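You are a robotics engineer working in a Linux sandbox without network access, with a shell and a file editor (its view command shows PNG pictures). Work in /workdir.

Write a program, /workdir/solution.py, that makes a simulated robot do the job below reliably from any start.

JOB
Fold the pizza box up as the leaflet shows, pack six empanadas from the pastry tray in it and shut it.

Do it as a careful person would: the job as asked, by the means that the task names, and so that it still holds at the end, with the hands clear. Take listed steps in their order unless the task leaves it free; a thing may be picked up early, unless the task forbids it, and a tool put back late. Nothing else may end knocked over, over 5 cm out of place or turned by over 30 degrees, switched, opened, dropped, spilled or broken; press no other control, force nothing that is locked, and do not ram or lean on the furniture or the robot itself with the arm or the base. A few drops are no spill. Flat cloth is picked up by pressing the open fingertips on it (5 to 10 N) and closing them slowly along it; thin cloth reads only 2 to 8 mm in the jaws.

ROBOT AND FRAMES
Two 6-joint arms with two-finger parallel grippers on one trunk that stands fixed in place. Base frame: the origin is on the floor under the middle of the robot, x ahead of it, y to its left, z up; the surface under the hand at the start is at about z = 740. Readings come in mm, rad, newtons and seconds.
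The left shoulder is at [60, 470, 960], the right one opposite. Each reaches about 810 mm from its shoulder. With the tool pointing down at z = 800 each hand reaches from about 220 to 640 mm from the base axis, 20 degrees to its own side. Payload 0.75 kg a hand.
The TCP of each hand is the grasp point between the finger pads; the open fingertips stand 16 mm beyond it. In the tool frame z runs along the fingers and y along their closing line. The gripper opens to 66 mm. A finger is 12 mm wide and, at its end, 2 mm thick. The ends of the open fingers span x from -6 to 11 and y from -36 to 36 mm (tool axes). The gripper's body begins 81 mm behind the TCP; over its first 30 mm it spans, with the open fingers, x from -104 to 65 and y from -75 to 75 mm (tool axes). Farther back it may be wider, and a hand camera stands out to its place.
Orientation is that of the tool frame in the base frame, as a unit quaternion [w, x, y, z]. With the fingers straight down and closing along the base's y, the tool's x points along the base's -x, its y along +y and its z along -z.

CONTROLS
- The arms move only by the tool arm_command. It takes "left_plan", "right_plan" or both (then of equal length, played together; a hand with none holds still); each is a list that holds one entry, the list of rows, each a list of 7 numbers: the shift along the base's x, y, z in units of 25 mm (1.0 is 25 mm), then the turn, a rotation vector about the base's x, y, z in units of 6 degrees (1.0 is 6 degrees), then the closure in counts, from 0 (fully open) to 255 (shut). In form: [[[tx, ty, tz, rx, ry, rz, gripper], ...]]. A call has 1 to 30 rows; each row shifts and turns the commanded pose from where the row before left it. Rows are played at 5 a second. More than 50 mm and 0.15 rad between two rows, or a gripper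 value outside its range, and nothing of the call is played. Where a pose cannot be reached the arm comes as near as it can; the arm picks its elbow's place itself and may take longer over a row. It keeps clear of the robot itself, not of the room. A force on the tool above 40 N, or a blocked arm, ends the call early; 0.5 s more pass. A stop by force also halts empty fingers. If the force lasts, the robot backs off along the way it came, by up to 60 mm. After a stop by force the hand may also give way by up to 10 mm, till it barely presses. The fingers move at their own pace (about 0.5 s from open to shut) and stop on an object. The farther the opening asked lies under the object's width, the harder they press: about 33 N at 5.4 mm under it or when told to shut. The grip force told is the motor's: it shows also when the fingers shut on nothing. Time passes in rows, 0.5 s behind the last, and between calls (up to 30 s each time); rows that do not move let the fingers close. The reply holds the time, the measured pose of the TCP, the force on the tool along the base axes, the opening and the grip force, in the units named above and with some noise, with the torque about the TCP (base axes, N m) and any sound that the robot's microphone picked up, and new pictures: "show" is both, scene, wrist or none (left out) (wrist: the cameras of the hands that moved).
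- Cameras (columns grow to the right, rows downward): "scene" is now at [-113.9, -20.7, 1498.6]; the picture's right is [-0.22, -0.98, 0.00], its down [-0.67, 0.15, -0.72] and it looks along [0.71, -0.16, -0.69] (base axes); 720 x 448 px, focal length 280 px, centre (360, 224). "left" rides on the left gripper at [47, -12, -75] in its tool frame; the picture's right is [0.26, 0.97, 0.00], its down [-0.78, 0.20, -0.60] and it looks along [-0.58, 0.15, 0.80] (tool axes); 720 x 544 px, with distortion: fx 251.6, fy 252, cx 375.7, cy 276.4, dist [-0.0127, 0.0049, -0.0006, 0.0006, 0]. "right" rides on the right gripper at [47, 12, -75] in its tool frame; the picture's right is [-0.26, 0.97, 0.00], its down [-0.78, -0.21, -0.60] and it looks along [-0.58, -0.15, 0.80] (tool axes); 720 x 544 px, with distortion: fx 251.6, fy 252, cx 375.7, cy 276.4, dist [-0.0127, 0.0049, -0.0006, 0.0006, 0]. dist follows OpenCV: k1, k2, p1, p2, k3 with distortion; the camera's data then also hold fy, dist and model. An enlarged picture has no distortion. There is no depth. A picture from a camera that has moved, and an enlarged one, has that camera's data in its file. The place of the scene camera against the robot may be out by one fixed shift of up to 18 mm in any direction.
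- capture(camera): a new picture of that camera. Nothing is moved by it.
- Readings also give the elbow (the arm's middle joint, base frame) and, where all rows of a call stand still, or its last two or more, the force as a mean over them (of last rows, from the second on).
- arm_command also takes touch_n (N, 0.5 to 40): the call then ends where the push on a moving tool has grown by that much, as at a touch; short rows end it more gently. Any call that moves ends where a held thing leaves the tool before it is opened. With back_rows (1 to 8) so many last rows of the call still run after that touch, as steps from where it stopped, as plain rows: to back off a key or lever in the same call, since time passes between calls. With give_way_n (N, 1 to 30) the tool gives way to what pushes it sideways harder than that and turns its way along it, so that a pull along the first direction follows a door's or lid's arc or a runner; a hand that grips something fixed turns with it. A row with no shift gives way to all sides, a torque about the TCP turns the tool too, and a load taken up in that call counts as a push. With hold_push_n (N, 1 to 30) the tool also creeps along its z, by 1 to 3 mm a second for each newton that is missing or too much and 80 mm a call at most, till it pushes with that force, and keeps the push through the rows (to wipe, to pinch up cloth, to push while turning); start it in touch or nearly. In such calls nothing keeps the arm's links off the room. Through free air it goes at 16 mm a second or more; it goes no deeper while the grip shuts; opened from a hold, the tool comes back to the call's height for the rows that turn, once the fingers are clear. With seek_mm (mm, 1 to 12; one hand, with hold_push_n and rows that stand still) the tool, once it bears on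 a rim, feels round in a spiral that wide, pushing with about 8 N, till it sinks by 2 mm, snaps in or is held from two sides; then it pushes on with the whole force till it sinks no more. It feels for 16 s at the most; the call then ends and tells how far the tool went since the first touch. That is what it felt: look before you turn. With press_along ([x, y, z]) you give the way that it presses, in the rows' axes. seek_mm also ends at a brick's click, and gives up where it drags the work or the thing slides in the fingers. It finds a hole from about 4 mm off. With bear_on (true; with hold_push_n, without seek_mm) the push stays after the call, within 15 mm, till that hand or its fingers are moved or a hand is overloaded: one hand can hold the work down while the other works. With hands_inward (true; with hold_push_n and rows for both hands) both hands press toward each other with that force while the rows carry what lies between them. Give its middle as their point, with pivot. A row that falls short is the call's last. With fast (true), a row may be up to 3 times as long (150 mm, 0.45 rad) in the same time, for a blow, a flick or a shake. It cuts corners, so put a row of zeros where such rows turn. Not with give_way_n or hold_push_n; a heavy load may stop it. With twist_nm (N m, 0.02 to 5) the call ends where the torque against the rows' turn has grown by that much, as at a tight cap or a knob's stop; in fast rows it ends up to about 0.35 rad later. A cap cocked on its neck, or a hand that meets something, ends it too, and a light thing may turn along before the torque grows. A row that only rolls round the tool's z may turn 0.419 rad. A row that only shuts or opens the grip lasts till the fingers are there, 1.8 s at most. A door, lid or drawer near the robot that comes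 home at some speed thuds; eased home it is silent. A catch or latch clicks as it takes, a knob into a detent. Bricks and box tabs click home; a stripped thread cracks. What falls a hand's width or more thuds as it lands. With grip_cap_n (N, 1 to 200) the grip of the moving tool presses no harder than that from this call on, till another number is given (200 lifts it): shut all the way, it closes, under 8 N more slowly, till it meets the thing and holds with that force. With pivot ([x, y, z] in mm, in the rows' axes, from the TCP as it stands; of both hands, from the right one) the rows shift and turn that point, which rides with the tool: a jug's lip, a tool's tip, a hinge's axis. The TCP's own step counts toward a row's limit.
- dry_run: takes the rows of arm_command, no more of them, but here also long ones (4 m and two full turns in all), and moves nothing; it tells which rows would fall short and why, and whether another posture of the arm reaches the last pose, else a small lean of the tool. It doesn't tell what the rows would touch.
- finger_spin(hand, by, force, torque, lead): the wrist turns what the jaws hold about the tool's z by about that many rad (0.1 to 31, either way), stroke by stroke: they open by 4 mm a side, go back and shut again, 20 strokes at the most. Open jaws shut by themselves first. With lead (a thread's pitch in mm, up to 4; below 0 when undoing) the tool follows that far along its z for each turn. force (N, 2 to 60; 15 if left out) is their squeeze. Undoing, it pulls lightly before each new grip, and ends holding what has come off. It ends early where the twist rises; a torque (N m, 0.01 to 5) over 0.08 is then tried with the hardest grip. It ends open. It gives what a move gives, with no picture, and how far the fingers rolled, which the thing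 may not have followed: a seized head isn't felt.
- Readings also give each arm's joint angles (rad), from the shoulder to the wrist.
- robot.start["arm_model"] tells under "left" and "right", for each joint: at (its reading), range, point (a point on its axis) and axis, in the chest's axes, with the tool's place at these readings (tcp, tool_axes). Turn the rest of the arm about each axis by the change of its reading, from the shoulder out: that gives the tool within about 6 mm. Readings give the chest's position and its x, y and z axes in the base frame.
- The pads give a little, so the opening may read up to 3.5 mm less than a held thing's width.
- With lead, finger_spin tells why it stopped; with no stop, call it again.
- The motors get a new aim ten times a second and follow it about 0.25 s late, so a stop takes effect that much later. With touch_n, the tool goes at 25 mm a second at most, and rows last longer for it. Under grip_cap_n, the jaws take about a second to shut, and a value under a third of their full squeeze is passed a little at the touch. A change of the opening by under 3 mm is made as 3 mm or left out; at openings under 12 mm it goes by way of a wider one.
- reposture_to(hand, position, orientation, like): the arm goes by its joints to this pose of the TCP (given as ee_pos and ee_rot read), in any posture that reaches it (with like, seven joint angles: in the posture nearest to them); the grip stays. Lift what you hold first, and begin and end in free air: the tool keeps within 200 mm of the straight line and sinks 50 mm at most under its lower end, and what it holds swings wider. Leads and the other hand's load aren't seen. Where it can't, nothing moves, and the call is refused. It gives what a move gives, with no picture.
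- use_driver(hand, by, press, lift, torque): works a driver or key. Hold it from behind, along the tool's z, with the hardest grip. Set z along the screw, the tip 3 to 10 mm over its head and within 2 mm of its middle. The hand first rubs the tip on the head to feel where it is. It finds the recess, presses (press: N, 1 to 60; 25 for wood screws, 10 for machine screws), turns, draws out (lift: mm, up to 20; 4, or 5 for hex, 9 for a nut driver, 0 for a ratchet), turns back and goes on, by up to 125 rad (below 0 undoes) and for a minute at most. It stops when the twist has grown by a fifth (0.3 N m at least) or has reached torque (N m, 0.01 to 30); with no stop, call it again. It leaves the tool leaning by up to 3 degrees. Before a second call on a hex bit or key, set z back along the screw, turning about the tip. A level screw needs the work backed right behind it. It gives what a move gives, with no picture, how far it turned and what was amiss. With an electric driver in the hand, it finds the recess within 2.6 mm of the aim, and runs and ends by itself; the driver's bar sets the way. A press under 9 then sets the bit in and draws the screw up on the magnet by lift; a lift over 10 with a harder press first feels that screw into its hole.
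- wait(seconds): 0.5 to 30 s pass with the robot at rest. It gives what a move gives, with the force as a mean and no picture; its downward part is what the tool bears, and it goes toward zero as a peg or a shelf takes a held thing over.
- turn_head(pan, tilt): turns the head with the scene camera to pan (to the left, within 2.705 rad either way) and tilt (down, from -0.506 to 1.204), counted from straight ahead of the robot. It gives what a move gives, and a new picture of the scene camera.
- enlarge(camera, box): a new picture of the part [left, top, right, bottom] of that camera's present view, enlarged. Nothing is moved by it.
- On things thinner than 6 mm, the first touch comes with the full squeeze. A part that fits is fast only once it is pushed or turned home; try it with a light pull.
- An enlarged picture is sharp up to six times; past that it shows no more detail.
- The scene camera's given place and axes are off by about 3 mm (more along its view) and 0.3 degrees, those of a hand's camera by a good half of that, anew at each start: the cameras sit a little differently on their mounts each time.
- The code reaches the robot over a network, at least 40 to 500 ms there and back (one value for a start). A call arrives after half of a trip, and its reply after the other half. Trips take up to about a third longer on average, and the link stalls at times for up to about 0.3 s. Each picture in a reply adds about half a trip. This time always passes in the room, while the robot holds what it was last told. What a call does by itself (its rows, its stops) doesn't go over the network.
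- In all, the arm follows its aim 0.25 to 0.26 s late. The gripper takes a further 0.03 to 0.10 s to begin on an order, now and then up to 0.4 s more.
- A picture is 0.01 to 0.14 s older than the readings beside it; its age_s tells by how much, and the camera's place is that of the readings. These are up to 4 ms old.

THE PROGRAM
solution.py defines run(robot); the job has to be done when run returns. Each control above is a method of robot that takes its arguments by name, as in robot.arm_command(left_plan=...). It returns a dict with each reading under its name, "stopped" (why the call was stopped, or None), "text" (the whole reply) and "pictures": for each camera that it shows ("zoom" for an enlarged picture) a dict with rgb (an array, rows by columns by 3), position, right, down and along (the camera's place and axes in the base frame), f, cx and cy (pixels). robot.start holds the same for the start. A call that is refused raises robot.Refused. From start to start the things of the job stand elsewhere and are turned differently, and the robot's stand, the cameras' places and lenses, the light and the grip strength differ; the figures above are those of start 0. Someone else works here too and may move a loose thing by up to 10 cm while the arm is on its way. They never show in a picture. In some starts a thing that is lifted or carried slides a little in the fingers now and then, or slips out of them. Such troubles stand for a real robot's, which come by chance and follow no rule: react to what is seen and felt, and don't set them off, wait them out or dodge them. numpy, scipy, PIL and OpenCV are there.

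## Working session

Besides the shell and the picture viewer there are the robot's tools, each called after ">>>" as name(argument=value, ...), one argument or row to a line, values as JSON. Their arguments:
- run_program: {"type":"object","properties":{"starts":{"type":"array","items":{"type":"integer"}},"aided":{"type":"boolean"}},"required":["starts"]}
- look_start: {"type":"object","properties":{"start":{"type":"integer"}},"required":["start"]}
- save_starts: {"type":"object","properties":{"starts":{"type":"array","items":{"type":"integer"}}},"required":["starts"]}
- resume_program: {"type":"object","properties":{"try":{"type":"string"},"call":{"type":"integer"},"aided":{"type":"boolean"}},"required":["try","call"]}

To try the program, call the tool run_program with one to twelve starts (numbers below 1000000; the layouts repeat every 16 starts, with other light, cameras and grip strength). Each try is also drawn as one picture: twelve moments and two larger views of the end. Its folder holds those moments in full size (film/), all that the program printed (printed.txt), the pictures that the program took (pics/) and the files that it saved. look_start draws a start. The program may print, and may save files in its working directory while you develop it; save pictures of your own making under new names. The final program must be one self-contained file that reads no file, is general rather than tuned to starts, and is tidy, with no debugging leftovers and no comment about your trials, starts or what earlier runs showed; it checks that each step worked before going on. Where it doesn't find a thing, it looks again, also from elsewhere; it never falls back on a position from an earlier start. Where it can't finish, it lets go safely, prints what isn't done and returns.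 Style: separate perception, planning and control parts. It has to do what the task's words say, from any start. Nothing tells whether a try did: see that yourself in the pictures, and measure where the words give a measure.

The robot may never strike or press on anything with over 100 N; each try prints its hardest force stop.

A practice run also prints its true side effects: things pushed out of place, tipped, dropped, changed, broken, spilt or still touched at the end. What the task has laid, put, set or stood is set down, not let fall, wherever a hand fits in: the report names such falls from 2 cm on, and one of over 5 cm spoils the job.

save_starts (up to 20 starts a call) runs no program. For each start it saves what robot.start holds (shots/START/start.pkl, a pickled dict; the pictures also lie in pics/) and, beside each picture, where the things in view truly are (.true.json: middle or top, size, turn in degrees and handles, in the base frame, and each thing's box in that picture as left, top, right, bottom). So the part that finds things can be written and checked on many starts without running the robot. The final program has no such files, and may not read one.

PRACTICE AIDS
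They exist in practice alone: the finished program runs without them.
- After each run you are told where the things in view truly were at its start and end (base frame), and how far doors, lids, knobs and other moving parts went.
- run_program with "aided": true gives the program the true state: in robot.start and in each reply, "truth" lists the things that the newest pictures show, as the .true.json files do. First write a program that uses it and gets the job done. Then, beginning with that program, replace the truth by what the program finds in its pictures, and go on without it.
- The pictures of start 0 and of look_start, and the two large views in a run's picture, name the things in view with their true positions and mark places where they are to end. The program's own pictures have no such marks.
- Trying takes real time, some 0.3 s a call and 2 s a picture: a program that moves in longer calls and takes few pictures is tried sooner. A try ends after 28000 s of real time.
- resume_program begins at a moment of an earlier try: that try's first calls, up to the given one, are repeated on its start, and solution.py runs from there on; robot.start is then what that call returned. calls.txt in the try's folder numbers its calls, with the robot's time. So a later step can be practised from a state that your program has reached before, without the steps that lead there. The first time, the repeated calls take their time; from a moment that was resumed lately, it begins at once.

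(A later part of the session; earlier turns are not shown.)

```bash
cd /workdir; ls; ls dev; cat dev/base.py; cat dev/ctl.py
```

```text
__pycache__
dev
pics
runs
shots
solution.py
start0
v
base.py
c1.py
c2.py
c3.py
c4.py
ctl.py
e1.py
e10.py
e11.py
e12.py
e13.py
e14.py
e15.py
e16.py
e17.py
e18.py
e19.py
e2.py
e20.py
e3.py
e4.py
e5.py
e6.py
e7.py
e8.py
e9.py
flat.py
g1.py
harness.py
k1.py
kin.py
mk.sh
r1.py
r2.py
sheet.py
show.sh
sk.py
util.py
import numpy as np, cv2, pickle
from scipy.spatial.transform import Rotation as Rot
np.set_printoptions(precision=2,suppress=True,linewidth=200)
def rx(a): c,s=np.cos(a),np.sin(a); return np.array([[1,0,0],[0,c,-s],[0,s,c]])
def ry(a): c,s=np.cos(a),np.sin(a); return np.array([[c,0,s],[0,1,0],[-s,0,c]])
def rz(a): c,s=np.cos(a),np.sin(a); return np.array([[c,-s,0],[s,c,0],[0,0,1]])
def rv(R): return Rot.from_matrix(R).as_rotvec()
def mat(v): return Rot.from_rotvec(v).as_matrix()
def quat(q): return Rot.from_quat([q[1],q[2],q[3],q[0]]).as_matrix()
rad=np.radians; deg=np.degrees
DOWN=np.diag([-1.,1,-1])
SIGN={'left':-1,'right':1}
def shoulder(h): return np.array([60.,-470.*SIGN[h],960.])
QMIN=np.array([-3.054,-1.815,0.035,-3.054,-1.832,-3.054]); QMAX=np.array([3.054,1.2217,3.106,3.054,2.199,3.054])
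def fk(h,q,jac=False):
    s=SIGN[h]; p=shoulder(h); P=[p,p]; R=rz(s*q[0]); A=[np.array([0,0,s*1.]),R[:,1]]
    R=R@ry(q[1]); p=p+R@[59.55,0,300]; P.append(p); A.append(R[:,1])
    R=R@ry(q[2]); p=p+R@[0,0,300]; P.append(p); A.append(s*R[:,2])
    R=R@rz(s*q[3]); P.append(p); A.append(R[:,1])
    R=R@ry(q[4]); p=p+R@[0,0,199.7]; P.append(p); A.append(s*R[:,2])
    R=R@rz(s*q[5])
    if jac:
        P=np.array(P);A=np.array(A)
        return p,R,np.vstack([np.cross(A,p-P).T,A.T]),P
    return p,R
def ik(h,p,R,flip=False):
    s=SIGN[h]; w=np.asarray(p)-199.7*R[:,2]-shoulder(h)
    psi=np.arctan2(w[1],w[0]); r=np.hypot(w[0],w[1]); d=np.linalg.norm(w)
    L1=np.hypot(59.55,300); off=np.arctan2(59.55,300)
    c=(d*d-L1*L1-300**2)/(2*L1*300)
    if abs(c)>1: return None
    e=np.arccos(c); a=np.arctan2(r,w[2])-np.arctan2(300*np.sin(e),L1+300*np.cos(e))
    q2=a-off; q3=e+off
    W=(rz(psi)@ry(q2+q3)).T@R
    b=np.arccos(np.clip(W[2,2],-1,1)); a1=np.arctan2(W[1,2],W[0,2]); a3=np.arctan2(W[2,1],-W[2,0])
    if flip: b=-b; a1-=np.pi*np.sign(a1); a3-=np.pi*np.sign(a3)
    return np.array([s*psi,q2,q3,s*a1,b,s*a3])
def qof(r,h): return np.array(r[h+'_joint angles'])[[0,1,3,4,5,6]]
def pose(r,h): return np.array(r[h+'_ee_pos'],float),quat(r[h+'_ee_rot'])
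def rows_between(p0,R0,p1,R1,g,step=30,turn=0.12,n=None):
    d=np.asarray(p1)-p0; w=rv(R1@R0.T)
    n=n or max(1,int(np.ceil(max(np.linalg.norm(d)/step,np.linalg.norm(w)/turn))))
    return [[*map(float,d/n/25),*map(float,deg(w)/n/6),float(g)]]*n
def gravity(h,q):
    p,R,J,P=fk(h,q,True); tau=np.zeros(6)
    for pt,n,m in (((P[1]+P[2])/2,2,.8),((P[2]+P[3])/2,3,.6),(P[3],3,.4),(P[3]+R[:,2]*100,6,.8)):
        tau[:n]+=m*np.sum(J[3:,:n].T*np.cross(pt-P[:n],[0,0,-1]),1)
    return tau/[1,700,450,60,60,30]
LAG0=rad([.17,.3,.42,.16,.2,.2]); LAG1=rad([0,.75,0,0,0,0]); SAG=rad([0,1.15,.35,.35,.25,0])
KP=np.array([180,205,230,70,120,30.])
class Arm:
    def __init__(s,S,h,par):
        s.S=S; s.h=h; s.dq=rad(par[:6]); s.base=np.array(par[6:9]); s.flex=rad(np.r_[0,par[9:13],0])
        s.q=qof(S.r,h); s.sg=np.zeros(6); s.cmd=fk(h,s.q-SAG*gravity(h,s.q)); s.gap=66.; s.bias=(np.zeros(3),np.eye(3)); s.flip=False; s.W=np.zeros(6); s.load=np.zeros(6)
        s.goal=s.true()
    def q_read(s):
        p,R=pose(s.S.r,s.h); q=qof(s.S.r,s.h); p0,R0,J,_=fk(s.h,q,True)
        e=np.r_[p-p0,rv(R@R0.T)*100]; J=J*np.r_[1,1,1,100,100,100][:,None]*np.r_[1,1,1,.01,.01,.01][:,None]
        return q+np.linalg.solve(J[:3].T@J[:3]+np.eye(6)*1e4,J[:3].T@e[:3])
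    def true(s):
        q=s.q_read(); p,R=fk(s.h,q+s.dq+s.flex*gravity(s.h,q)); return p+s.base,R
    def joints(s,p,R):
        qs=[ik(s.h,p-s.base,R,f) for f in (False,True)]
        qs=[q for q in qs if q is not None and (q>QMIN+.04).all() and (q<QMAX-.04).all()]
        if not qs: raise RuntimeError(f'out of reach {p} {ik(s.h,p-s.base,R)}')
        q=min(qs,key=lambda q:abs(q-s.q).sum())
        return q-s.dq-s.flex*gravity(s.h,q)
    def row(s,q,gap,W=None):
        if W is not None: s.W=W
        p,R,J,_=fk(s.h,q,True); load=(J[:3].T@s.W[:3]/1000+J[3:].T@s.W[3:])/KP
        s.sg=np.clip(s.sg+(q+load-s.q-s.load)/rad(.08),-1,1); s.q=q; s.load=load; tau=gravity(s.h,q)
        qc=q+(LAG0+LAG1*abs(tau-load*KP/7.3))*s.sg-SAG*tau+load
        p,R=fk(s.h,qc); p=p-s.bias[0]; R=R@s.bias[1].T
        d=p-s.cmd[0]; w=rv(R@s.cmd[1].T); n=int(max(np.linalg.norm(d)/48,np.linalg.norm(w)/.148))+1
        s.cmd=(p,R); s.gap=gap
        return [[*map(float,d/25/n),*map(float,deg(w)/6/n),counts(gap)]]*n
    def rows(s,way,step=25,turn=.1,hold=1):
        rows=[]
        for w in way:
            p,R,g=w[:3]; p0,R0=s.goal; g0=s.gap; d=p-p0; a=rv(R@R0.T); W0=s.W; W=w[3] if len(w)>3 else np.zeros(6)
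            n=max(1,int(np.ceil(max(np.linalg.norm(d)/step,np.linalg.norm(a)/turn,np.linalg.norm((W-W0)[:3])/8))))
            for i in range(1,n+1): rows+=s.row(s.joints(p0+d*i/n,mat(a*i/n)@R0),g0+(g-g0)*i/n,W0+(W-W0)*i/n)
            s.goal=(np.array(p,float),R)
        return rows+[[0]*6+[counts(s.gap)]]*hold
    def play(s,rows,show=None,**k):
        for i in range(0,len(rows),30):
            kk=dict(k)
            if show and i+30>=len(rows): kk['show']=show
            r=s.S.call(**{s.h+'_plan':[rows[i:i+30]]},**kk)
            if r['stopped']:
                s.cmd=pose(r,s.h); s.bias=(np.zeros(3),np.eye(3)); s.q=s.q_read(); s.goal=s.true(); s.W=np.zeros(6); s.load=np.zeros(6); break
        return r
    def learn(s):
        p,R=fk(s.h,s.q_read()); p0,R0=fk(s.h,s.q)
        s.bias=(s.bias[0]+p-p0,R0.T@R@s.bias[1])
    def go(s,way,step=25,turn=.1,hold=1,free=False,**k):
        r=s.play(s.rows(way,step,turn,hold),**k)
        if free and not r['stopped']: s.learn()
        return r
    def travel(s,p,R,gap=None,hold=1,**k):
        q0=s.joints(*s.goal); q1=s.joints(p,R); gap=s.gap if gap is None else gap; n=2
        while True:
            pp=[fk(s.h,q0+(q1-q0)*i/n) for i in range(n+1)]
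            if all(np.linalg.norm(a[0]-b[0])<30 and np.linalg.norm(rv(a[1]@b[1].T))<.12 for a,b in zip(pp,pp[1:])): break
            n+=1
        rows=sum((s.row(q0+(q1-q0)*i/n,gap) for i in range(1,n+1)),[]); s.goal=(np.array(p,float),R)
        r=s.play(rows+[[0]*6+[counts(gap)]]*hold,**k)
        if not r['stopped']: s.learn()
        return r
    def tips(s):
        p,R=s.true(); g=s.S.r[s.h+'_finger_gap']; return p+R@[0,-g/2,16],p+R@[0,g/2,16]
PAR={(0,'right'):[-.6,0,.3,1.2,3.2,-1.9,9,.3,.4,0,-.7,.2,0],(0,'left'):[1.2,.1,1,-2.7,1.1,0,7.2,.9,3,.3,-1.3,.2,.2],
 (7,'right'):[.4,.8,-.7,-2.4,.5,-1.9,-2.2,2.5,1.1,-.2,.1,.3,-.2],(7,'left'):[.8,0,1.2,-2.3,-.3,-.9,0,-.2,4,.3,-1.4,.2,.4]}
PIV={'pizza box':(0,0),'back wall':(0,-111.6),'front wall':(0,111.6),'left side':(126.5,0),'right side':(-126.5,0)}
def truebox(S,r=None):
    r=r or S.call('capture',camera='scene'); a=[];b=[];dirs=[]
    for t in r['truth']:
        n=t['name'].replace('pizza box ','')
        if n in PIV: a.append(PIV[n]); b.append(t.get('pivot',t['centre'])[:2])
        if n=='pizza box': y0=t['yaw']+180
    a=np.array(a,float);b=np.array(b,float);a0,b0=a.mean(0),b.mean(0);Hh=(a-a0).T@(b-b0)
    y=np.arctan2(Hh[0,1]-Hh[1,0],Hh[0,0]+Hh[1,1]) if len(a)>2 else rad(y0)
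    return np.r_[b0-rz(y)[:2,:2]@a0,740],deg(y)
PAR[1,'right']=[-.7,-.5,1.4,2,-1.9,.9,-6,-2.4,-1.2,.2,-1.4,-.3,0]; PAR[1,'left']=[.1,.3,.4,-.2,-1.1,.7,-2.4,2,5.8,0,-.3,.1,.2]
def calibrate(A,org,yaw,views=None):
    S=A.S; h=A.h; B=rz(rad(yaw)); L=[]
    views=views or [((20,40,170),0,0,0),((0,60,130),0,-20,70),((60,-60,150),15,10,-60),((-20,-100,150),-15,0,40),((-80,60,140),0,20,0),((-40,0,200),20,-10,-30)]
    for a,tx,ty,tz in views:
        R=rx(rad(tx))@ry(rad(ty))@rz(rad(tz))@DOWN
        c=A.travel(org+B@a,R,hold=2,show='wrist')['pictures'][h]
        p,R=pose(S.r,h); pt,Rt=A.true(); dR=Rt@R.T
        x0=np.r_[pt+dR@(c['position']-p)-c['position'],rv(dR)]
        x,res,*_=fit(c,org,yaw,x=x0)
        pt=c['position']+x[:3]+mat(x[3:])@(p-c['position']); Rt=mat(x[3:])@R
        if np.median(abs(res))<.4 and len(res)>90: L.append((A.q_read(),pt,Rt))
        def f(z):
            out=[]
            for q,pt,Rt in L:
                p,R=fk(h,q+rad(z[:6])+rad(np.r_[0,z[9:13],0])*gravity(h,q))
                out+=[p+z[6:9]+R@z[13:16]-pt,200*rv(R@Rt.T)]
            return np.r_[np.concatenate(out),z/np.r_[1,1,1,3,3,3,8,8,4,.3,1,.3,.3,1.5,1.5,2.5]*.7]
        z=least_squares(f,np.zeros(16),loss='soft_l1').x
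        A.dq=rad(z[:6]); A.base=z[6:9]; A.flex=rad(np.r_[0,z[9:13],0]); A.goal=fk(h,A.q+A.dq+A.flex*gravity(h,A.q)); A.goal=(A.goal[0]+A.base,A.goal[1])
    print('cal',len(L),z,'rms',np.sqrt(np.mean(f(z)[:-16]**2)).round(2))
```

```bash
cd /workdir; cat dev/sk.py; cat dev/harness.py; cat dev/mk.sh; cat dev/show.sh; cat dev/e20.py; cat dev/flat.py
```

```text
TABLE=740.
def now(S,name):
    a=[t['now'] for t in S.r['truth'] if t['name']=='pizza box '+name]
    if not a: a=[t['now'] for t in S.call('capture',camera='right')['truth'] if t['name']=='pizza box '+name]
    return a[0] if a else S.T[name]['now']
def ckpt(S,A,tag,**more):
    d={k:v for k,v in A.__dict__.items() if k!='S'}
    pickle.dump((d,more),open(f'ck_{tag}.pkl','wb')); print('CKPT',tag,'t',S.r['time_s'],'calls',len(S.log)); S.save()
def restore(robot,path):
    S=H(robot); A=Arm(S,'right',np.zeros(13)); d,more=pickle.load(open(path,'rb')); A.__dict__.update(d); return S,A,more
class Site:
    """hinge at the origin, the flap lies toward -x"""
    def __init__(s,S,A,P,ang,L,sA):
        s.S,s.A,s.P,s.ang,s.L,s.sA=S,A,P,ang,L,sA; s.z=3.; s.find()
    def find(s):
        org,yaw=truebox(s.S); B=rz(rad(yaw)); s.org=org+B@[*s.P,0]; s.B=B@rz(rad(s.ang))
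    def tool(s,x,z,roll,gap,N=0,ask=None):
        R=s.B@ry(rad(roll))@rz(rad(-90*s.sA))@DOWN
        d=R@[0,s.sA*gap/2,16]; F=np.array([0,0,-N*1.])
        return s.org+s.B@[x,0,s.z+z]-d,R,gap if ask is None else ask,np.r_[F,np.cross(d,F)/1000]
    def tips(s): return [s.B.T@(t-s.org) for t in s.A.tips()][::-s.sA]
    def rep(s,n):
        t=s.tips(); r=s.S.r
        print(f" {n} A {t[0][0]:.1f},{t[0][2]-s.z:.1f} r {deg(np.arctan2(t[1][2]-t[0][2],t[0][0]-t[1][0])):.1f} g {r['right_finger_gap']} n {r['right_finger_force']} F",(s.B.T@r['right_force']).round()[[0,2]],'q5',int(deg(s.A.q[4])),s.S.angles().split('box')[0],end='|')
    def span(s,a,phi,roll):
        p,f=rad(roll),rad(phi); return a*np.cos(p)-1.5*np.sin(p)+s.L*np.cos(f-p)+1.5*np.sin(f-p)
    def rolled(s,a,phi0,roll0,roll):
        c=s.L*np.sin(rad(phi0-roll0))+a*(np.sin(rad(roll))-np.sin(rad(roll0)))
        return roll+deg(np.arcsin(min(c/s.L,.985)))
    def at(s,a,f,r,N,over):
        if f-r<=90: g=s.span(a,f,r); return s.tool(a,0,r,g,N,max(0,g-over))
        th=rad(f-r); d=a*np.sin(rad(r))/np.sin(th); g=a*np.cos(rad(r))+d*np.cos(th)+.5
        p,R,k,W=s.tool(a,0,r,g,N*np.interp(f,[135,160],[1,.6]),max(0,g-over))
        F=np.array([0,0,.25/d*1000*np.cos(rad(f))]); arm=R@[0,-s.sA*g/2,16]
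        return p,R,k,W+np.r_[F,np.cross(arm,F)/1000]
    def land(s,a,r0,g0,first=False,up=75):
        A=s.A; tool=s.tool
        if first: A.travel(*tool(a,up,r0,g0)[:3])
        else: A.go([tool(a,up,r0,g0)],hold=0)
        A.go([tool(a,14,r0,g0)],free=True)
        for k in range(3):
            A.go([tool(a,4,r0,g0),tool(a,-3,r0,g0)],step=4,hold=1); t=s.tips()[0]; e=t[0]-a
            print(f' land {e:.1f},{t[2]-s.z:.1f} F{s.S.r["right_force"][2]:.0f}',end='')
            s.z=t[2] if t[2]>s.z-2.5 else t[2]-1
            if abs(e)<2: break
            A.bias=(A.bias[0]+s.B@[e,0,0]*.8,A.bias[1]); A.go([tool(a,14,r0,g0)],hold=0)
    def stroke(s,phi0,target,cap,N=21,rmax=45,amax=42,first=False,wait=0,up=75):
        A=s.A; tool=s.tool; r0=-2.8 if phi0<8 else -1; f0=min(phi0,88)
        a=min(amax,62-s.span(0,f0,r0)); g0=min(66,s.span(a,f0,r0)+(4 if phi0<30 else 6))
        s.land(a,r0,g0,first,up); r1=rmax
        while r1>20 and s.rolled(a,f0,r0,r1)>target: r1-=1
        A.go([tool(a,0,r0,g0,N),s.at(a,f0,r0,N,6 if phi0<50 else 2)],hold=4,grip_cap_n=cap); print(f' a={a:.0f}',end=''); s.rep('shut'); end=0
        if not s.S.r['stopped']:
            rs=np.linspace(r0,r1,13)[1:]; ph=np.array([s.rolled(a,f0,r0,r) for r in rs])
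            if ph[-1]-r1>52: ph+=(min(target,r1+90)-ph[-1])*np.linspace(0,1,12)**3
            way=[s.at(a,f,r,N,np.interp(r,[15,45],[8,4]) if f-r<65 else 3) for r,f in zip(rs,ph)]; end=ph[-1]
            if end>=r1+89 and a>28 and target>end: way+=[s.at(a,f,r1,N,3) for f in np.linspace(end,target,4)[1:]]; end=target
            A.go(way,hold=1); print(f' aim {end:.0f}',end=''); s.rep('roll')
        if not s.S.r['stopped']:
            s.S.call('wait',seconds=wait if end>=target-1 else 1.5)
            rb=r1-(20 if end<100 else 35); fb=max(end-25,0) if end<50 else end*.55; g1=min(66,s.span(a,fb,rb)+10)
            A.go([s.at(a,min(end,r1+90),r1,N,2),s.at(a,fb,rb,N,0),tool(a,0,rb,g1,N*.6),tool(a,0,rb,g1),tool(a,8,rb,g1),tool(a,8,min(rb,10),min(66,g1+8))],hold=0)
        A.go([tool(a,up,0,66)],grip_cap_n=200,show='wrist')
def chord(S,name): return now(S,name)+(.877*now(S,'inner wall') if name=='wall top' else 0)
def fold(S,A,name,P,ang,L,sA,cap,goal,target,**k):
    s=Site(S,A,P,ang,L,sA); print('---',name); phi=chord(S,name)
    for i in range(7):
        if phi>goal: break
        s.stroke(phi,target,cap,first=i==0,**k); phi=chord(S,name); o=s.org; s.find(); print(' SET',phi,'shift',(s.B.T@(s.org-o))[:2].round())
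def drag(S,A,goal,yaw1,tol=8,pts=((0,80),(0,-290))):
    for i in range(5):
        org,yaw=truebox(S); print('drag',org[:2].round(),round(yaw,1))
        P=[(org+rz(rad(yaw))@[*p,0],np.r_[goal,740]+rz(rad(yaw1))@[*p,0]) for p in pts]
        a,b=max(P,key=lambda ab:np.linalg.norm(ab[0]-ab[1]))
        if np.linalg.norm(a-b)<tol: return
        R=rz(rad(90))@DOWN; R=ry(rad(6))@R
        def tool(p,z,N=0): return p+[0,0,z]-R@[0,0,16],R,0,np.r_[0,0,-N,0,0,0]
        A.travel(*tool(a,80)[:3]); A.go([tool(a,14)],free=True); A.go([tool(a,1),tool(a,3,6)],step=5,hold=0)
        b=b+(b-a)*.05+(b-a)/np.linalg.norm(b-a)*2
        A.go([tool(b,3,6),tool(b,3),tool(b,80)],step=10,turn=.04)
def ear(S,A,name,sx,sy,over,flip,N=4,wait=5):
    org,yaw=truebox(S); B=rz(rad(yaw))@ry(rad(sx*(90-now(S,name.split()[0]+' side')))); Hh=org+rz(rad(yaw))@[126.5*sx,108.2*sy,1.5]; print('---',name)
    def tool(th,z,gap,N=0):
        Q=B@rz(rad(th*sx*sy)); return Hh+Q@[0,34*sy,z+16],Q@rz(rad(90*flip))@DOWN,gap,np.r_[0,0,-N,0,0,0]
    A.travel(*tool(0,75,26)[:3]); A.go([tool(0,60,26)],free=True); A.go([tool(0,22,26)],free=True)
    A.go([tool(0,22,0)],hold=3,grip_cap_n=15); print(S.angles())
    A.go([tool(t,22,0,N) for t in np.linspace(0,over,16)],turn=.14); print(S.angles(),S.r['right_force'])
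    S.call('wait',seconds=wait)
    A.go([tool(t,22,0) for t in np.linspace(over,over*.6,6)]+[tool(over*.6,22,22)],turn=.14,hold=1,grip_cap_n=200); A.go([tool(over*.6,75,22)],show='wrist'); print(S.angles())
def rejoin(robot,path):
    S,A,m=restore(robot,path); h=A.h
    A.q=A.q_read(); A.cmd=fk(h,A.q-SAG*gravity(h,A.q)); A.goal=A.true(); A.bias=(np.zeros(3),np.eye(3)); A.gap=S.r[h+'_finger_gap']; A.W=np.zeros(6); A.load=np.zeros(6)
    return S,A,m
def proj(c,P):
    P=np.asarray(P,float); d=P-c['position']
    x=d@c['right']/(d@c['along']); y=d@c['down']/(d@c['along'])
    if 'dist' in c:
        k1,k2,p1,p2,k3=c['dist']; r2=x*x+y*y
        s=1+k1*r2+k2*r2**2+k3*r2**3
        x,y=x*s+2*p1*x*y+p2*(r2+2*x*x), y*s+p1*(r2+2*y*y)+2*p2*x*y
    return np.stack([c['f']*x+c['cx'],c.get('fy',c['f'])*y+c['cy']],-1)
def counts(gap): return float(np.clip(255*(1-gap/66.),0,255))
class H:
    def __init__(s,robot):
        s.robot=robot; s.r=robot.start; s.log=[]
        s.cmd={h:pose(s.r,h) for h in SIGN}; s.gap={h:66. for h in SIGN}
        s.corr={h:(np.zeros(3),np.eye(3)) for h in SIGN}; s.T={}; s.upd(s.r)
    def upd(s,r):
        for t in r.get('truth',[]): s.T[t['name'].replace('pizza box ','')]=t
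    def call(s,name='arm_command',**k):
        r=getattr(s.robot,name)(**k)
        if 'right_ee_pos' in r: s.r=r
        s.upd(r); s.log.append((name,k,{a:b for a,b in r.items() if a!='pictures'},{a:{x:y for x,y in b.items() if x!='rgb'} for a,b in r['pictures'].items()}))
        if r.get('stopped'): print('STOP',r['stopped'].split('):')[-1][:45],end='')
        for l in r['text'].split('\n'):
            if 'out of reach' in l or 'sound' in l: print('   !!',l)
        return r
    def save(s): pickle.dump(s.log,open('log.pkl','wb'))
    def true(s,h):
        p,R=pose(s.r,h); dp,dR=s.corr[h]; return p+dp,dR@R
    def go(s,h,way,step=30,turn=0.12,hold=1,**k):
        """way: list of (p,R,gap[,n]) true poses"""
        dp,dR=s.corr[h]; rows=[]; p0,R0=s.cmd[h]; g0=s.gap[h]
        for w in way:
            p,R,g=w[:3]; p=np.asarray(p,float)-dp; R=dR.T@R
            rr=rows_between(p0,R0,p,R,0,step,turn,w[3] if len(w)>3 else None)
            rows+=[r[:6]+[counts(g0+(g-g0)*(i+1)/len(rr))] for i,r in enumerate(rr)]; p0,R0,g0=p,R,g
        rows+=[[0]*6+[counts(g0)]]*hold
        show=k.pop('show',None)
        for i in range(0,len(rows),30):
            kk=dict(k); 
            if show and i+30>=len(rows): kk['show']=show
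            r=s.call(**{h+'_plan':[rows[i:i+30]]},**kk)
            if r['stopped']: s.cmd[h]=pose(r,h); s.gap[h]=g0; return r
        s.cmd[h]=(p0,R0); s.gap[h]=g0
        return r
    def box(s):
        t=s.T['pizza box']; c=np.array(t['centre']); c[2]=740
        return c,t['yaw']+180
    def calib(s,h,org=None,yaw=None):
        c=s.call('capture',camera=h)['pictures'][h]
        if org is None: org,yaw=s.box()
        x,res,*_=fit(c,org,yaw); p,R=pose(s.r,h)
        s.corr[h]=(c['position']+x[:3]+mat(x[3:])@(p-c['position'])-p,mat(x[3:]))
        print('calib',s.corr[h][0],deg(x[3:]),len(res),np.median(abs(res)).round(2))
    def angles(s,r=None):
        r=r or s.r
        ab=lambda n:''.join(w[0] for w in n.split()[2:])
        return ' '.join(f"{ab(t['name'])}={t['now']:.1f}" for t in r.get('truth',[]) if 'now' in t and s.changed(t))+' '+' '.join(f"box{t['centre']},{t['yaw']},t{t['tilt']}" for t in r.get('truth',[]) if t['name']=='pizza box')
    def changed(s,t):
        s.seen=getattr(s,'seen',{}); c=abs(s.seen.get(t['name'],0)-t['now'])>.9
        if c: s.seen[t['name']]=t['now']
        return c
    def zoom(s,P,half=80):
        c=s.robot.start['pictures']['scene'] if 'scene' in s.robot.start['pictures'] else s.scene
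        u=proj(c,np.array(P,float)); w=half*c['f']/((np.array(P)-c['position'])@c['along'])
        return s.call('enlarge',camera='scene',box=[int(u[0]-1.6*w),int(u[1]-w),int(u[0]+1.6*w),int(u[1]+w)])
import builtins
_out=open('out.txt','w')
def print(*a,**k): builtins.print(*a,**k,file=_out,flush=True)
#!/bin/bash
# mk.sh exp.py
cd /workdir
( cat dev/base.py; sed -n '3,/^if __name__/p' dev/flat.py | head -n -1; cat dev/harness.py dev/ctl.py dev/sk.py; cat dev/$1 ) > solution.py
python3 -m py_compile solution.py
#!/bin/bash
# show.sh cols width [skip]
cd /workdir; d=$(ls -d runs/* | tail -1); cat $d/out.txt; tail -5 $d/printed.txt; python3 dev/sheet.py ${1:-4} ${2:-360} $(ls $d/pics/*.png | grep -v /000_ | tail -n +${3:-1})
def run(robot):
    S,A,_=rejoin(robot,'/workdir/runs/029_start3/ck_ears2.pkl')
    drag(S,A,np.array([410,-370]),0)
    ear(S,A,'left front ear',1,1,145,-1)
    ckpt(S,A,'ears')
    fold(S,A,'wall top',(0,160.9),-90,53.6,-1,12,84,145,wait=8)
    ckpt(S,A,'top')
    fold(S,A,'front wall',(0,111.6),-90,52,-1,12,47,88,wait=8,up=95,amax=22)
    ckpt(S,A,'front')
    S.call('capture',camera='scene')
from util import *
from base import *
from scipy.ndimage import map_coordinates
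from scipy.optimize import least_squares
# half outline (X>0), from front to back
HALF=[(0,214.5),(55,214.5),(57,217.4),(86,217.4),(88,214.3),(121.7,214.3),(124.4,167.5),(124.4,161),(128.7,161),(128.7,111.6),(130.5,108),(130.5,167.9),(164.2,167.9),(174.1,147.7),(174.1,108),(176,108),(176,-108),(174.1,-108),(174.1,-144.4),(164.2,-163.2),(130.6,-163.2),(130.6,-108),(127.6,-111.6),(127.6,-161),(123,-161),(123,-167),(132,-173),(147,-185.5),(162.3,-210),(162.3,-353),(123,-367.5),(123,-374),(116.5,-374),(105,-415.2),(0,-415.2)]
SLOT=[(53,102.5),(53,107),(90,107),(90,102.5)]
def segs(HALF=HALF,SLOT=SLOT):
    S=[]
    H=np.array(HALF,float); Q=np.array(SLOT+SLOT[:1],float)
    for P,sg,off in ((H,1,0),(Q,-1,100)):
        for i in range(len(P)-1):
            a,b=P[i],P[i+1]; t=(b-a)/np.linalg.norm(b-a); n=sg*np.array([-t[1],t[0]])
            for m in (1,-1): S.append((off+i,a*[m,1],b*[m,1],n*[m,1]))
    return S
def samples(S,step=4):
    P=[];N=[];I=[]
    for i,a,b,n in S:
        L=np.linalg.norm(b-a)
        if L<8: continue
        for t in np.linspace(2/L,1-2/L,max(2,int(L/step))): P.append(a+t*(b-a));N.append(n);I.append((i,t))
    P=np.c_[P,np.full(len(P),3.)];N=np.c_[N,np.zeros(len(N))]
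    return P,N,np.array(I)
def moved(c,x):
    d=dict(c); R=mat(x[3:6]); d['position']=c['position']+x[:3]
    for k in ('right','down','along'): d[k]=R@c[k]
    return d
def darkmask(rgb):
    g=rgb.max(2); m=(g<85).astype(np.uint8)
    m=cv2.morphologyEx(m,cv2.MORPH_OPEN,np.ones((9,9),np.uint8))
    return cv2.dilate(m,np.ones((9,9),np.uint8))>0
def fit(c,org,yaw,S=None,ranges=(30,20,10,5,3,3),x=None):
    P,N,I=samples(S or segs()); Rb=rz(rad(yaw)); Pw=P@Rb.T+[org[0],org[1],740]; Nw=N@Rb.T
    rgb=c['rgb'].astype(float); B=rgb[...,2]; h,w=B.shape; mask=darkmask(c['rgb'])
    x=np.zeros(6) if x is None else x
    for rg in ranges:
        d=moved(c,x); u=proj(d,Pw); T=np.cross(Nw,[0,0,1]); t=proj(d,Pw+T*.5)-u; t/=np.linalg.norm(t,axis=1)[:,None]
        n=np.c_[t[:,1],-t[:,0]]; sc=np.sum((proj(d,Pw+Nw)-u)*n,1); n*=np.sign(sc)[:,None]; sc=abs(sc)
        ok=((Pw-d['position'])@d['along']>20)&(u[:,0]>3)&(u[:,0]<w-4)&(u[:,1]>3)&(u[:,1]<h-4)
        inner=(I[:,0]>=100)|np.isin(I[:,0],[8,10,20,22])
        if rg>10: ok&=~inner
        s=np.arange(-rg-1,rg+1.01,.5); q=u[:,None]+s[None,:,None]*n[:,None]
        pr=map_coordinates(B,[q[...,1],q[...,0]],order=1,mode='nearest'); mk=map_coordinates(mask.astype(float),[q[...,1],q[...,0]],order=0,cval=1)
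        g=pr[:,:-2]-pr[:,2:]; g[mk[:,1:-1]>0]=0; ss=s[1:-1]
        k=np.argmax(g[:,1:-1],1)+1; r=np.arange(len(k)); g0,g1,g2=g[r,k-1],g[r,k],g[r,k+1]
        off=ss[k]+.5*.5*(g0-g2)/np.minimum(g0-2*g1+g2,-1e-6); ok&=(g1>18)&(g0>0)&(g2>0)
        tgt=u+off[:,None]*n
        f=lambda x:np.r_[np.sum((proj(moved(c,x),Pw[ok])-tgt[ok])*n[ok],1),x[:3]/30,x[3:]/0.2]
        x=least_squares(f,x,loss='cauchy',f_scale=max(.5,rg/6),x_scale=[1,1,1,.005,.005,.005]).x
    res=-f(x)[:-6]
    return x,res,I[ok],sc[ok],tgt[ok]
if __name__=='__main__':
    import glob,sys
    log=pickle.load(open('runs/003_start0/log.pkl','rb'))[28:]
    fs=sorted(glob.glob('runs/003_start0/pics/*right.png'))[1:]
    al=[]
    for f,(k,r,_) in zip(fs,log):
        c=load(f); x,res,I,sc,t=fit(c,(444.9,-273),21.24)
        p,R=pose(r,'right'); dp=c['position']+x[:3]+mat(x[3:])@(p-c['position'])-p
        print(f[-13:],'dTCP',dp,'drot',deg(x[3:]),'tool',deg(R.T@x[3:]),len(res),round(np.median(abs(res)),2),qof(r,'right'))
        al.append(np.c_[I,res/sc,sc])
    al=np.vstack(al)
    for i in np.unique(al[:,0]):
        a=al[(al[:,0]==i)&(al[:,3]>.6)]
        if len(a)>4: print(int(i),len(a),np.median(a[a[:,1]<.5,2]).round(2),np.median(a[a[:,1]>=.5,2]).round(2),end=' | ')
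```

```bash
cd /workdir; tail -40 runs/030_start3/calls.txt | cut -c1-160; ls runs/030_start3; cat runs/030_start3/out.txt | tail -30; ls runs/030_start3/pics | tail -8
```

```text
220 442.6 s arm_command
221 444.0 s arm_command
222 445.8 s arm_command
223 446.6 s arm_command
224 448.3 s arm_command
225 450.5 s arm_command
226 454.3 s arm_command
227 462.9 s wait
228 466.2 s arm_command
229 467.6 s arm_command
230 467.7 s capture
231 467.9 s capture
232 469.1 s arm_command
233 470.7 s arm_command
234 472.4 s arm_command
235 474.6 s arm_command
236 477.8 s arm_command
237 479.9 s wait
238 483.1 s arm_command
239 484.6 s arm_command
240 484.8 s capture
241 485.6 s arm_command
242 487.2 s arm_command
243 488.9 s arm_command
244 491.1 s arm_command
245 494.3 s arm_command
246 496.4 s wait
247 499.6 s arm_command
248 501.1 s arm_command
249 501.3 s capture
250 502.2 s arm_command
251 503.8 s arm_command
252 505.6 s arm_command
253 507.7 s arm_command
254 510.9 s arm_command
255 519.5 s wait
256 522.2 s arm_command
257 523.8 s arm_command
258 524.0 s capture
259 524.1 s capture
calls.txt
ck_ears.pkl
ck_front.pkl
ck_top.pkl
film
film.png
log.pkl
out.txt
pics
printed.txt
solution.py
drag [ 419. -322.] -0.3
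drag [ 418. -370.] -0.9
drag [ 411. -369.] -0.4
--- left front ear
ls=80.5 rfe=80.9 lbe=82.3 box[410.0, -369.0, 742.0],180.0,t0
lfe=143.9 ls=79.4 box[411.0, -370.0, 742.0],180.0,t0 [-8.9, -1.8, 3.3]
lfe=84.5 rs=79.4 box[413.0, -369.0, 742.0],180.0,t0
CKPT ears t 381.6 calls 21
--- wall top
 land -0.9,2.2 F11 a=8 shut A 6.9,-0.6 r -2.2 g 61.3 n 11.3 F [-5. 17.] q5 50  | aim 55 roll A 5.9,-0.8 r 44.9 g 49.8 n 0.1 F [-6. 18.] q5 43 wt=12.2 rbe=82.4 | SET 11.410699999999999 shift [ 2. -1.]
 land 0.2,-0.5 F7 a=9 shut A 9.7,-0.1 r -1.0 g 62.0 n 10.9 F [-5. 20.] q5 47  | aim 65 roll A 7.3,0.1 r 44.9 g 53.4 n 4.8 F [-4. 18.] q5 44 iw=13.2 wt=51.7 | SET 23.7107 shift [ 1. -0.]
 land 1.4,0.0 F8 a=13 shut A 14.0,-0.3 r -0.8 g 61.0 n 11.8 F [-4. 19.] q5 47 iw=-0.0 wt=24.5 |STOP  the held thing left the tool; the commanded  aim 81 roll A 11.1,0.2 r 45.0 g 47.5 n 0.0 F [0. 7.] q5 44 iw=8.9 wt=67.2 | SET 34.1647 shift [7. 1.]
 land 0.9,-0.1 F8 a=17 shut A 18.1,-0.3 r -1.1 g 58.1 n 5.7 F [-2. 19.] q5 46 iw=1.3 wt=36.8 |STOP  the held thing left the tool; the commanded  aim 135 roll A 14.9,0.7 r 45.4 g 9.8 n 2.0 F [-1.  6.] q5 45 iw=2.8 wt=133.0 | SET 72.7278 shift [9. 1.]
 land 2.1,0.0 F5 land 0.1,-0.1 F7 a=42 shut A 42.0,-0.2 r -1.2 g 56.5 n 0.2 F [-3. 17.] q5 43 wt=71.4 iw=1.4 | aim 145 roll A 40.3,-0.1 r 44.3 g 20.7 n 0.2 F [-0. 22.] q5 47 iw=6.7 wt=143.6 rfe=88.8 lfe=88.8 | SET 86.4155 shift [ 2. -3.]
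CKPT top t 467.6 calls 65
--- front wall
 land 1.8,2.3 F14 a=10 shut A 5.8,-1.2 r -2.6 g 57.8 n 4.7 F [-6. 16.] q5 43 wt=85.4 iw=1.5 rfe=80.9 lfe=84.3 | aim 56 roll A 7.0,-0.6 r 44.6 g 52.8 n 0.1 F [-6. 16.] q5 48 fw=53.6 wt=88.7 | SET 24.6 shift [ 1. -1.]
 land 1.8,-0.9 F11 a=14 shut A 16.5,-0.3 r -1.5 g 59.6 n 9.4 F [ 3. 29.] q5 41 fw=24.6 wt=85.6 | aim 84 roll A 16.7,0.0 r 44.3 g 45.6 n 0.1 F [ 6. 25.] q5 48 fw=86.2 wt=72.6 rfe=106.0 lfe=104.0 | SET 45.2 shift [-3.  1.]
 land 0.2,-0.2 F10 a=22 shut A 22.4,-0.1 r -1.2 g 54.2 n 2.2 F [-2. 21.] q5 41 fw=45.3 rfe=81.0 lfe=84.3 | aim 88 roll A 22.9,0.1 r 22.3 g 39.0 n 0.7 F [ 1. 21.] q5 35 fw=87.3 wt=69.9 rfe=105.6 lfe=102.7 ls=80.7 | SET 49.9 shift [ 0. -1.]
CKPT front t 523.8 calls 93
291_scene.json
291_scene.png
299_right.json
299_right.png
300_scene.json
300_scene.png
301_scene.json
301_scene.png
```

```bash
cd /workdir; ls v | head -50; cat dev/sheet.py; cat dev/util.py
```

```text
leaf.png
r.png
s.png
scenes0.png
scenes1.png
import sys,glob
from PIL import Image, ImageDraw
def sheet(files,out,cols=4,w=400,crop=None):
    ims=[Image.open(f).convert('RGB') for f in files]
    if crop: ims=[i.crop(crop) for i in ims]
    hs=[int(i.height*w/i.width) for i in ims]; h=max(hs)
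    W=Image.new('RGB',(cols*w,h*((len(ims)+cols-1)//cols)))
    for k,(i,f) in enumerate(zip(ims,files)):
        i=i.resize((w,hs[k]),Image.LANCZOS); ImageDraw.Draw(i).text((3,3),f.split('/')[-1][:-4],fill=(255,255,0))
        W.paste(i,((k%cols)*w,(k//cols)*h))
    W.save(out)
if __name__=='__main__':
    cols,w=int(sys.argv[1]),int(sys.argv[2]); sheet(sys.argv[3:],'v/s.png',cols,w)
import json, numpy as np, cv2
from PIL import Image
def load(p):
    p=p[:-4] if p.endswith('.png') else p
    c=json.load(open(p+'.json'))
    for k in ('position','right','down','along'): c[k]=np.array(c[k],float)
    c['rgb']=np.array(Image.open(p+'.png').convert('RGB'))
    return c
def proj(c,P):
    P=np.asarray(P,float)
    d=P-c['position']
    x=d@c['right']/(d@c['along']); y=d@c['down']/(d@c['along'])
    if 'dist' in c:
        k1,k2,p1,p2,k3=c['dist']; r2=x*x+y*y
        s=1+k1*r2+k2*r2**2+k3*r2**3
        x,y=x*s+2*p1*x*y+p2*(r2+2*x*x), y*s+p1*(r2+2*y*y)+2*p2*x*y
    return np.stack([c['f']*x+c['cx'],c.get('fy',c['f'])*y+c['cy']],-1)
def rect(c,org,yaw,xr,yr,z=743,s=2.0):
    """top view; columns: box -Y, rows: box -X"""
    Y=np.arange(yr[1],yr[0],-1/s); X=np.arange(xr[1],xr[0],-1/s)
    YY,XX=np.meshgrid(Y,X)
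    a=np.radians(yaw)
    P=np.stack([org[0]+XX*np.cos(a)-YY*np.sin(a),org[1]+XX*np.sin(a)+YY*np.cos(a),np.full_like(XX,z)],-1)
    uv=proj(c,P).astype(np.float32)
    return cv2.remap(c['rgb'],uv[...,0],uv[...,1],cv2.INTER_CUBIC)
```

```bash
cd /workdir; python3 dev/sheet.py 2 720 runs/030_start3/pics/299_right.png runs/030_start3/pics/301_scene.png; ls runs/030_start3/film
```

```text
00_119s.png
01_141s.png
02_170s.png
03_212s.png
04_265s.png
05_314s.png
06_347s.png
07_377s.png
08_416s.png
09_468s.png
10_501s.png
11_524s.png
```

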